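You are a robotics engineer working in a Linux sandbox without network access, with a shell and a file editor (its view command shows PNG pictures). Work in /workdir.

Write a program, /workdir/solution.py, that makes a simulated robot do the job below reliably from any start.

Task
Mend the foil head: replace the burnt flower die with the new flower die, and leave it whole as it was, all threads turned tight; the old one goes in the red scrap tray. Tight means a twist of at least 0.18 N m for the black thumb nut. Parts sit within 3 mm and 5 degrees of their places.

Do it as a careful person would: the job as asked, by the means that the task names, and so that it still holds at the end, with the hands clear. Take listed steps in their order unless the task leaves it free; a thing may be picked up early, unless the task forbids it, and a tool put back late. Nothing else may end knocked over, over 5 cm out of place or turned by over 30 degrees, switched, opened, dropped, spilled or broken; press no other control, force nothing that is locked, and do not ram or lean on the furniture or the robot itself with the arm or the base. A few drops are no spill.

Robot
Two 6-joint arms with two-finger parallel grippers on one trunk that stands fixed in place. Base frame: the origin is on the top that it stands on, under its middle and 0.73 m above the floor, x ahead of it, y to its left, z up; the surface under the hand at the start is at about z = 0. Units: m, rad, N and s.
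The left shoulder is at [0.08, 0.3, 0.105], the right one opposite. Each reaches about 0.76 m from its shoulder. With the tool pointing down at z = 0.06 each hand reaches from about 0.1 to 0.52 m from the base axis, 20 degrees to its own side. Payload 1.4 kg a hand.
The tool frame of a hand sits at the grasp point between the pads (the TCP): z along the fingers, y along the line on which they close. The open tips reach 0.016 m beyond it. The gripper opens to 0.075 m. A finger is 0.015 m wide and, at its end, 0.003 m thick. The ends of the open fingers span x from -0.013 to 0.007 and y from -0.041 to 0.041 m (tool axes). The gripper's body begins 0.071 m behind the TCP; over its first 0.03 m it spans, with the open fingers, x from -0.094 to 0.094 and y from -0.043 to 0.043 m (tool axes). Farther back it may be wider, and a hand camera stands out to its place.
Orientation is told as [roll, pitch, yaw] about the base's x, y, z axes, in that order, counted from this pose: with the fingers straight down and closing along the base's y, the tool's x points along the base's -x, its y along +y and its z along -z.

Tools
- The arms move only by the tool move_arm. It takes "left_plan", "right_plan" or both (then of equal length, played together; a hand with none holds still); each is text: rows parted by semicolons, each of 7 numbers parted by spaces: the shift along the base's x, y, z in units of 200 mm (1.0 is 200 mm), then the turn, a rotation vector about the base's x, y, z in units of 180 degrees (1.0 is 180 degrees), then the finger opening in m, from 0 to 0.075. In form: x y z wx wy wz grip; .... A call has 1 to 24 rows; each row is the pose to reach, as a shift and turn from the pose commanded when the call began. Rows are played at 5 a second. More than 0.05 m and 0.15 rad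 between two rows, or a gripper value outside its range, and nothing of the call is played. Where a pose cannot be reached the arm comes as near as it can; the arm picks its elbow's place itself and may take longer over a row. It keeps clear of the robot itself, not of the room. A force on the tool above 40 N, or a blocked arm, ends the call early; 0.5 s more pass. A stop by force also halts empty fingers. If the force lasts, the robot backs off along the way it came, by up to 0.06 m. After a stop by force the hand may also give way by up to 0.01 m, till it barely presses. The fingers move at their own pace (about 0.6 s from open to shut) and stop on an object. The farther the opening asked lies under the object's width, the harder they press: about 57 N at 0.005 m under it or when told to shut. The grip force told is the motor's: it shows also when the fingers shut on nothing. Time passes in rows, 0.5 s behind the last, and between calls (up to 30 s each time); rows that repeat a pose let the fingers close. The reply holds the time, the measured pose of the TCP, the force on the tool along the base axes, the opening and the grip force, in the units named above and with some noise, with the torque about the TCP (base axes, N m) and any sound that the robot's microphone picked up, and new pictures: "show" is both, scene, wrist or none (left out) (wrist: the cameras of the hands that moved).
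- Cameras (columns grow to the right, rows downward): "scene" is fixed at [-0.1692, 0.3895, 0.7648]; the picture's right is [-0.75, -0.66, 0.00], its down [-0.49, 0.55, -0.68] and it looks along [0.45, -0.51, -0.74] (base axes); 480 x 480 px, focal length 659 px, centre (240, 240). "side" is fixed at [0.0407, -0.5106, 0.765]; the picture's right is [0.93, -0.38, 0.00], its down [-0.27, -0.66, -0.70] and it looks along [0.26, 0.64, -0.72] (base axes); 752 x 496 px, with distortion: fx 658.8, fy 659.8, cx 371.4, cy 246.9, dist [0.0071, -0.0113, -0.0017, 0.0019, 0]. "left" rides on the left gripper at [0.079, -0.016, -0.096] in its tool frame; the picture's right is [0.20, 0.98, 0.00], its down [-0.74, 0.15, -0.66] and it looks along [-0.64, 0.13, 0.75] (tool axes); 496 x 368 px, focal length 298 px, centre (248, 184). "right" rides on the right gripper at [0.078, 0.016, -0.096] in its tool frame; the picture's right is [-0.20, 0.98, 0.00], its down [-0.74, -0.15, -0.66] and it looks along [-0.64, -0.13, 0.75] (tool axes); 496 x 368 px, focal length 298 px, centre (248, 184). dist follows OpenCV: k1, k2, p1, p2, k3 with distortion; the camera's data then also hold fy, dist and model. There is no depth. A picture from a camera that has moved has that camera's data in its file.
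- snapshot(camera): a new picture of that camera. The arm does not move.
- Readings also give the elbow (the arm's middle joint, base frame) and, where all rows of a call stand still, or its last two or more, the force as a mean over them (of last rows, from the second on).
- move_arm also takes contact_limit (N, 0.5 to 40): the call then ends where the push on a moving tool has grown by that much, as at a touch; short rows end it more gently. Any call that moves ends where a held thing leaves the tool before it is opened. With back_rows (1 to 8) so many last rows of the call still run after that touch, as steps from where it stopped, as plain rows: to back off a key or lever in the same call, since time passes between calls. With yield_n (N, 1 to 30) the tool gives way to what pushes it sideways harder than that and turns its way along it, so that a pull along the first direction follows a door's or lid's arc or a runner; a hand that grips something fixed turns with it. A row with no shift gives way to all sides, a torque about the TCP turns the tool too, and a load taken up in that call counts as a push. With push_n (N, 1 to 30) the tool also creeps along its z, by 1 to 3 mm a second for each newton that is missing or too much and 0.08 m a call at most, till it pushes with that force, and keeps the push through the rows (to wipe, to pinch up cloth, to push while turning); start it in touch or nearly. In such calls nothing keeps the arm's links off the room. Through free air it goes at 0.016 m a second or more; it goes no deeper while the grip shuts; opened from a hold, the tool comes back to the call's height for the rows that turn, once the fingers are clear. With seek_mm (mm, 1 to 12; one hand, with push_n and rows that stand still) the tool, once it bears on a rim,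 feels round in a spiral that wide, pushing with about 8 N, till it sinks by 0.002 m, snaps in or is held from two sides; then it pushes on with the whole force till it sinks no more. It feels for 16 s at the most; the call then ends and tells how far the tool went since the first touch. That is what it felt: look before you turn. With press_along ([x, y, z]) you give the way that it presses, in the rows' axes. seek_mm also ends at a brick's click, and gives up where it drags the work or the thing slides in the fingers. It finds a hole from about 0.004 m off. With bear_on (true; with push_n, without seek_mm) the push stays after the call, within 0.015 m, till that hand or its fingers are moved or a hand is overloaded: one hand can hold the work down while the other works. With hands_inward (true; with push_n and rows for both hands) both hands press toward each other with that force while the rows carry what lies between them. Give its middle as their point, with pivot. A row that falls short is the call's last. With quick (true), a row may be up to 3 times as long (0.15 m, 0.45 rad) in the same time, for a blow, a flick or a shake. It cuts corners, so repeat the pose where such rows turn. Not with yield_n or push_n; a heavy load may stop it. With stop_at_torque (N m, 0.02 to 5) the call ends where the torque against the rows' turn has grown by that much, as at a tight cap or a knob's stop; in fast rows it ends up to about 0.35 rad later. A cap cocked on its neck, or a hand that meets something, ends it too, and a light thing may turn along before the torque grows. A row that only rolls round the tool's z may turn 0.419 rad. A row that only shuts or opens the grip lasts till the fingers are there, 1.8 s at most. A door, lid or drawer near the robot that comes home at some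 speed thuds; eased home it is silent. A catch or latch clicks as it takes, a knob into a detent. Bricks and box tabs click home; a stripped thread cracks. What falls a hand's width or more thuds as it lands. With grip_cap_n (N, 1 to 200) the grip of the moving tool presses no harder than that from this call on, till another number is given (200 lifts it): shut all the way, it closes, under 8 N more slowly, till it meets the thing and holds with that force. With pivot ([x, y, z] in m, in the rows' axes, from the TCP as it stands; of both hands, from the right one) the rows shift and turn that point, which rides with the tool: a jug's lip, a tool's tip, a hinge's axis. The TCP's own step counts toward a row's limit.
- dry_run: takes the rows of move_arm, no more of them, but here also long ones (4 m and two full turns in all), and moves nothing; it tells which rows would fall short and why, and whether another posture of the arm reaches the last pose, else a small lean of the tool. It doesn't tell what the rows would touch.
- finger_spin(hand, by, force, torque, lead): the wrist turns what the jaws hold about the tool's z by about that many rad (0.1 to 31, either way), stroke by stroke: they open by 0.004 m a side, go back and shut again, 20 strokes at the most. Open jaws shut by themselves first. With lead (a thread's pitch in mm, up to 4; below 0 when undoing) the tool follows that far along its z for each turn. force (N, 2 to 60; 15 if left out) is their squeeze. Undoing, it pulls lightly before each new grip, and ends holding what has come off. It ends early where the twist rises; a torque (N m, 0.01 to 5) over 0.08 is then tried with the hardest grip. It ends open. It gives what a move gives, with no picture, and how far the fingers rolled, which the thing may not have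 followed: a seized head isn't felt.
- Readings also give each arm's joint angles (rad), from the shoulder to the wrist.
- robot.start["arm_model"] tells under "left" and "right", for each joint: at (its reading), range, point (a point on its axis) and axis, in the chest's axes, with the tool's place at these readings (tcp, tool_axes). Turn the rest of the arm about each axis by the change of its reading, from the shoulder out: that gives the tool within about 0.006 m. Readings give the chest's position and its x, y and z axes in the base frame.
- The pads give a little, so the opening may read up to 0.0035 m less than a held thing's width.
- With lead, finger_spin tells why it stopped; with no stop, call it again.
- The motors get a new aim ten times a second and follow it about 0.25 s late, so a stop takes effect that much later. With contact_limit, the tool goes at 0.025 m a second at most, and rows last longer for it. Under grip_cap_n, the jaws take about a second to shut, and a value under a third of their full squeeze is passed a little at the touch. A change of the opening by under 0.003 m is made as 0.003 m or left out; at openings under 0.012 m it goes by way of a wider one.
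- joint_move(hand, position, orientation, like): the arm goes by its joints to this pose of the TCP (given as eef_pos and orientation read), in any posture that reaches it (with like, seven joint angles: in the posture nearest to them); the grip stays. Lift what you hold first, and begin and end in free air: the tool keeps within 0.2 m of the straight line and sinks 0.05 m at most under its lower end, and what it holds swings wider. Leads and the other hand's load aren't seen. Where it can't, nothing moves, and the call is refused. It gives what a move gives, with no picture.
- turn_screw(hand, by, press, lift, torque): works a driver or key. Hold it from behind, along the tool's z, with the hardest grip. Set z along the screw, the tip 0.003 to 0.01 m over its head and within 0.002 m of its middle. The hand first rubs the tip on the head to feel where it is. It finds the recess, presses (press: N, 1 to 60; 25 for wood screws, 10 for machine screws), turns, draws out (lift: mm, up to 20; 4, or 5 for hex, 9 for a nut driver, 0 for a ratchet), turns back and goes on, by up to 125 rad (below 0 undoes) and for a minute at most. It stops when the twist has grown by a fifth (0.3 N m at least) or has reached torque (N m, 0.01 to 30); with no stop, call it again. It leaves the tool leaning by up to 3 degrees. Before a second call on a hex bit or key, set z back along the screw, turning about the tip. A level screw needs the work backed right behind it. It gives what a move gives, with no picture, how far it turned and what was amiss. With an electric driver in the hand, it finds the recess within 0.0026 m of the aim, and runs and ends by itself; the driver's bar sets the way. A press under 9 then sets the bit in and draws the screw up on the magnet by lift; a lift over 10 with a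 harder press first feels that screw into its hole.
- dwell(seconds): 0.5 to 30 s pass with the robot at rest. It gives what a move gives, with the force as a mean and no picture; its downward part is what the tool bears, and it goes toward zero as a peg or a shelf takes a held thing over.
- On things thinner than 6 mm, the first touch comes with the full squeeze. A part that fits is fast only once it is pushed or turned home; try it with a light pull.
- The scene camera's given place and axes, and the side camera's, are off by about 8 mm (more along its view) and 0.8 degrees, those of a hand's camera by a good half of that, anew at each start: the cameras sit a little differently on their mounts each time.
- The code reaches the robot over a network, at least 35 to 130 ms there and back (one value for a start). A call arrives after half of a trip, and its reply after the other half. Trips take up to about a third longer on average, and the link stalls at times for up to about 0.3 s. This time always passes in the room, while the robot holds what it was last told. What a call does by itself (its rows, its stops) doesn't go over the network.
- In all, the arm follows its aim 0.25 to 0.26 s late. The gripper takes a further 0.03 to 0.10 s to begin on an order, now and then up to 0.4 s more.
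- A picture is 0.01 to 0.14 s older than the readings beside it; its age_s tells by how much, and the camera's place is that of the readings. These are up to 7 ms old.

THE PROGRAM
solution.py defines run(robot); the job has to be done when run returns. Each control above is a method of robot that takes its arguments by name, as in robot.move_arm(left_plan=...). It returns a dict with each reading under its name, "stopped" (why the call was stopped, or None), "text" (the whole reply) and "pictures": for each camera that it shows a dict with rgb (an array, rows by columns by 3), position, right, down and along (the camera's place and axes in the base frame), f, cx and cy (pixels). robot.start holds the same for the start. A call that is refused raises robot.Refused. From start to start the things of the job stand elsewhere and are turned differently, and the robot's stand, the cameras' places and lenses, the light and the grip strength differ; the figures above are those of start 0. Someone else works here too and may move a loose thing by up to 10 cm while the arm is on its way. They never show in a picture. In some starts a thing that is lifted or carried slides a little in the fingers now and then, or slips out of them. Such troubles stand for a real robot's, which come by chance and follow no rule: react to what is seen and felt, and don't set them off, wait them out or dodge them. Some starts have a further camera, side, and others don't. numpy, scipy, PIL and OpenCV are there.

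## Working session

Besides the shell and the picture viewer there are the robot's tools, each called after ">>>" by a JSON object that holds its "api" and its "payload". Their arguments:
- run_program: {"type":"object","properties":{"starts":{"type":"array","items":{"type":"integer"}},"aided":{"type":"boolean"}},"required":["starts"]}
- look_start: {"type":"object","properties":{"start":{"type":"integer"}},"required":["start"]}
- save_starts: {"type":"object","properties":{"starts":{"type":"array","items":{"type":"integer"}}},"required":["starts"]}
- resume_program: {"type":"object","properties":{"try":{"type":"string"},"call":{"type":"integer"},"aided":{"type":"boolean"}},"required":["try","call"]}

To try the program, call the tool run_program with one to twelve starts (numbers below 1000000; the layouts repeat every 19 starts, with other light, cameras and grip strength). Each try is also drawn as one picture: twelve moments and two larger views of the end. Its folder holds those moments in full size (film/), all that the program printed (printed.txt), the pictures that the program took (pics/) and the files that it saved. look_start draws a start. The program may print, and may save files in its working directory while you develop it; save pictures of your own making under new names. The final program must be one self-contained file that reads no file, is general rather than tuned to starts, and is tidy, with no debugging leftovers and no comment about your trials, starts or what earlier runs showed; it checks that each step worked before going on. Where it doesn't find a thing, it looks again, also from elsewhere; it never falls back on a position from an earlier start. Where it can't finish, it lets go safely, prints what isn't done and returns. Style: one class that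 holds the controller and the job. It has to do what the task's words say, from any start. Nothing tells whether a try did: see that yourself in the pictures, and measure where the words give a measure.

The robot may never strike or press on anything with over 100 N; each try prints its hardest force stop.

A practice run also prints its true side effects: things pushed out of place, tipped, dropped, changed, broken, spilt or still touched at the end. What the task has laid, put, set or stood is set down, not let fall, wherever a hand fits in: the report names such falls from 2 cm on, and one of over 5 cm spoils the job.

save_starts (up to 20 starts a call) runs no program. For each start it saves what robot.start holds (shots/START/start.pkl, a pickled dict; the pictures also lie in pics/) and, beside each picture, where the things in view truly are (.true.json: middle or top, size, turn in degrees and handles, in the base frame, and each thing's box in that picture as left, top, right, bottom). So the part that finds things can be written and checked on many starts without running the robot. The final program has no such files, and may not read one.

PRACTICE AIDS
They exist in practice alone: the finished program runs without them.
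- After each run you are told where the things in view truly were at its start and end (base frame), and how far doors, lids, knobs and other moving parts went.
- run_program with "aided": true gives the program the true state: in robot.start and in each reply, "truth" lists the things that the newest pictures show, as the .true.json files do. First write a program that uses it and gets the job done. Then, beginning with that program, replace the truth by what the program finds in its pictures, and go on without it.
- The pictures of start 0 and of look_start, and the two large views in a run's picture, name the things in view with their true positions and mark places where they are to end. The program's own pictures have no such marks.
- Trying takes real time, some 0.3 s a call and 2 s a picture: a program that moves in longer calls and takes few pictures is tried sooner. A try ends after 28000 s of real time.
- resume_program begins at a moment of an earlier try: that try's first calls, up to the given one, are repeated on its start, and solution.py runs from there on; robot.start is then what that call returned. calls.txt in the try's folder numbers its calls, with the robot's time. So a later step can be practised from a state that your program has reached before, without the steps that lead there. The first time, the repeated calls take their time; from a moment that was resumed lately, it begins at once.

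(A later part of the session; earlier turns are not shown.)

```bash
cd /workdir && cmp solution.py dev/final_v4.py && echo same && python3 -m py_compile solution.py && wc -l solution.py && grep -nE "open\(|pickle|truth|imwrite|\.save\(" solution.py | head; ls runs/053_start190; cat runs/053_start190/printed.txt | tail -30
```

```text
same
1798 solution.py
calls.txt
film
film.png
pics
printed.txt
solution.py
Mishap: the first thumb nut slipped out of the fingers.
Mishap: the second thumb nut slipped out of the fingers.
Mishap: the second thumb nut is nowhere to be seen.
Mishap: the second thumb nut is nowhere to be seen.
Mishap: the second thumb nut is nowhere to be seen.
Mishap: the second thumb nut is nowhere to be seen.
Mishap: the second thumb nut is nowhere to be seen.
Mishap: the second thumb nut lay where the right hand could not grip it.
Given up, as the second thumb nut lay where the right hand could not grip it. Not done: taking off the second thumb nut; taking off the foil guide; taking off the die frame; putting the burnt die in the tray; fitting the new die; fitting the die frame; fitting the foil guide; fitting the first thumb nut; fitting the second thumb nut.
```

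View /workdir/runs/053_start190/film.png

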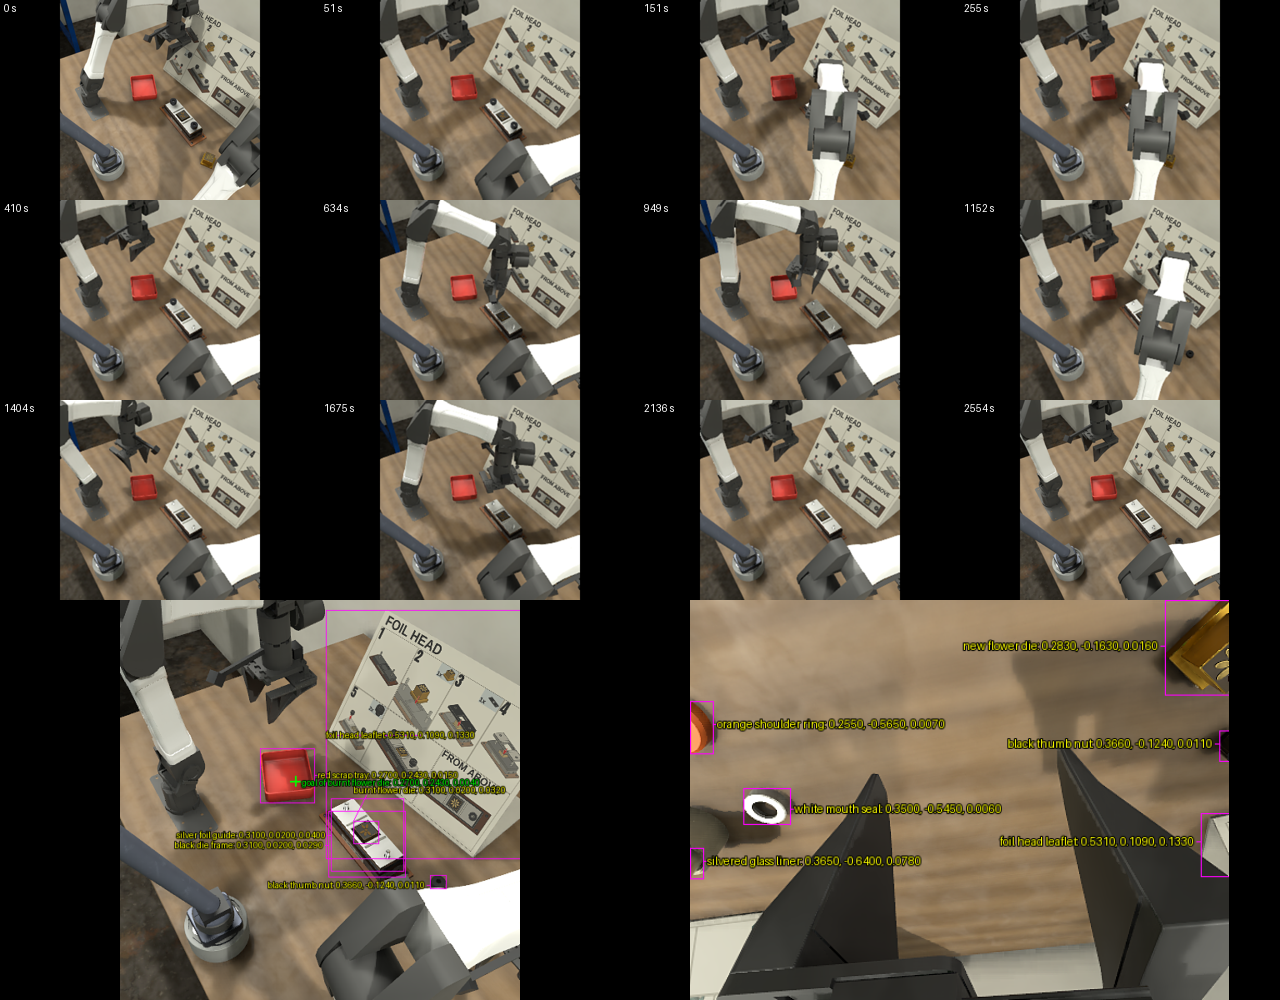

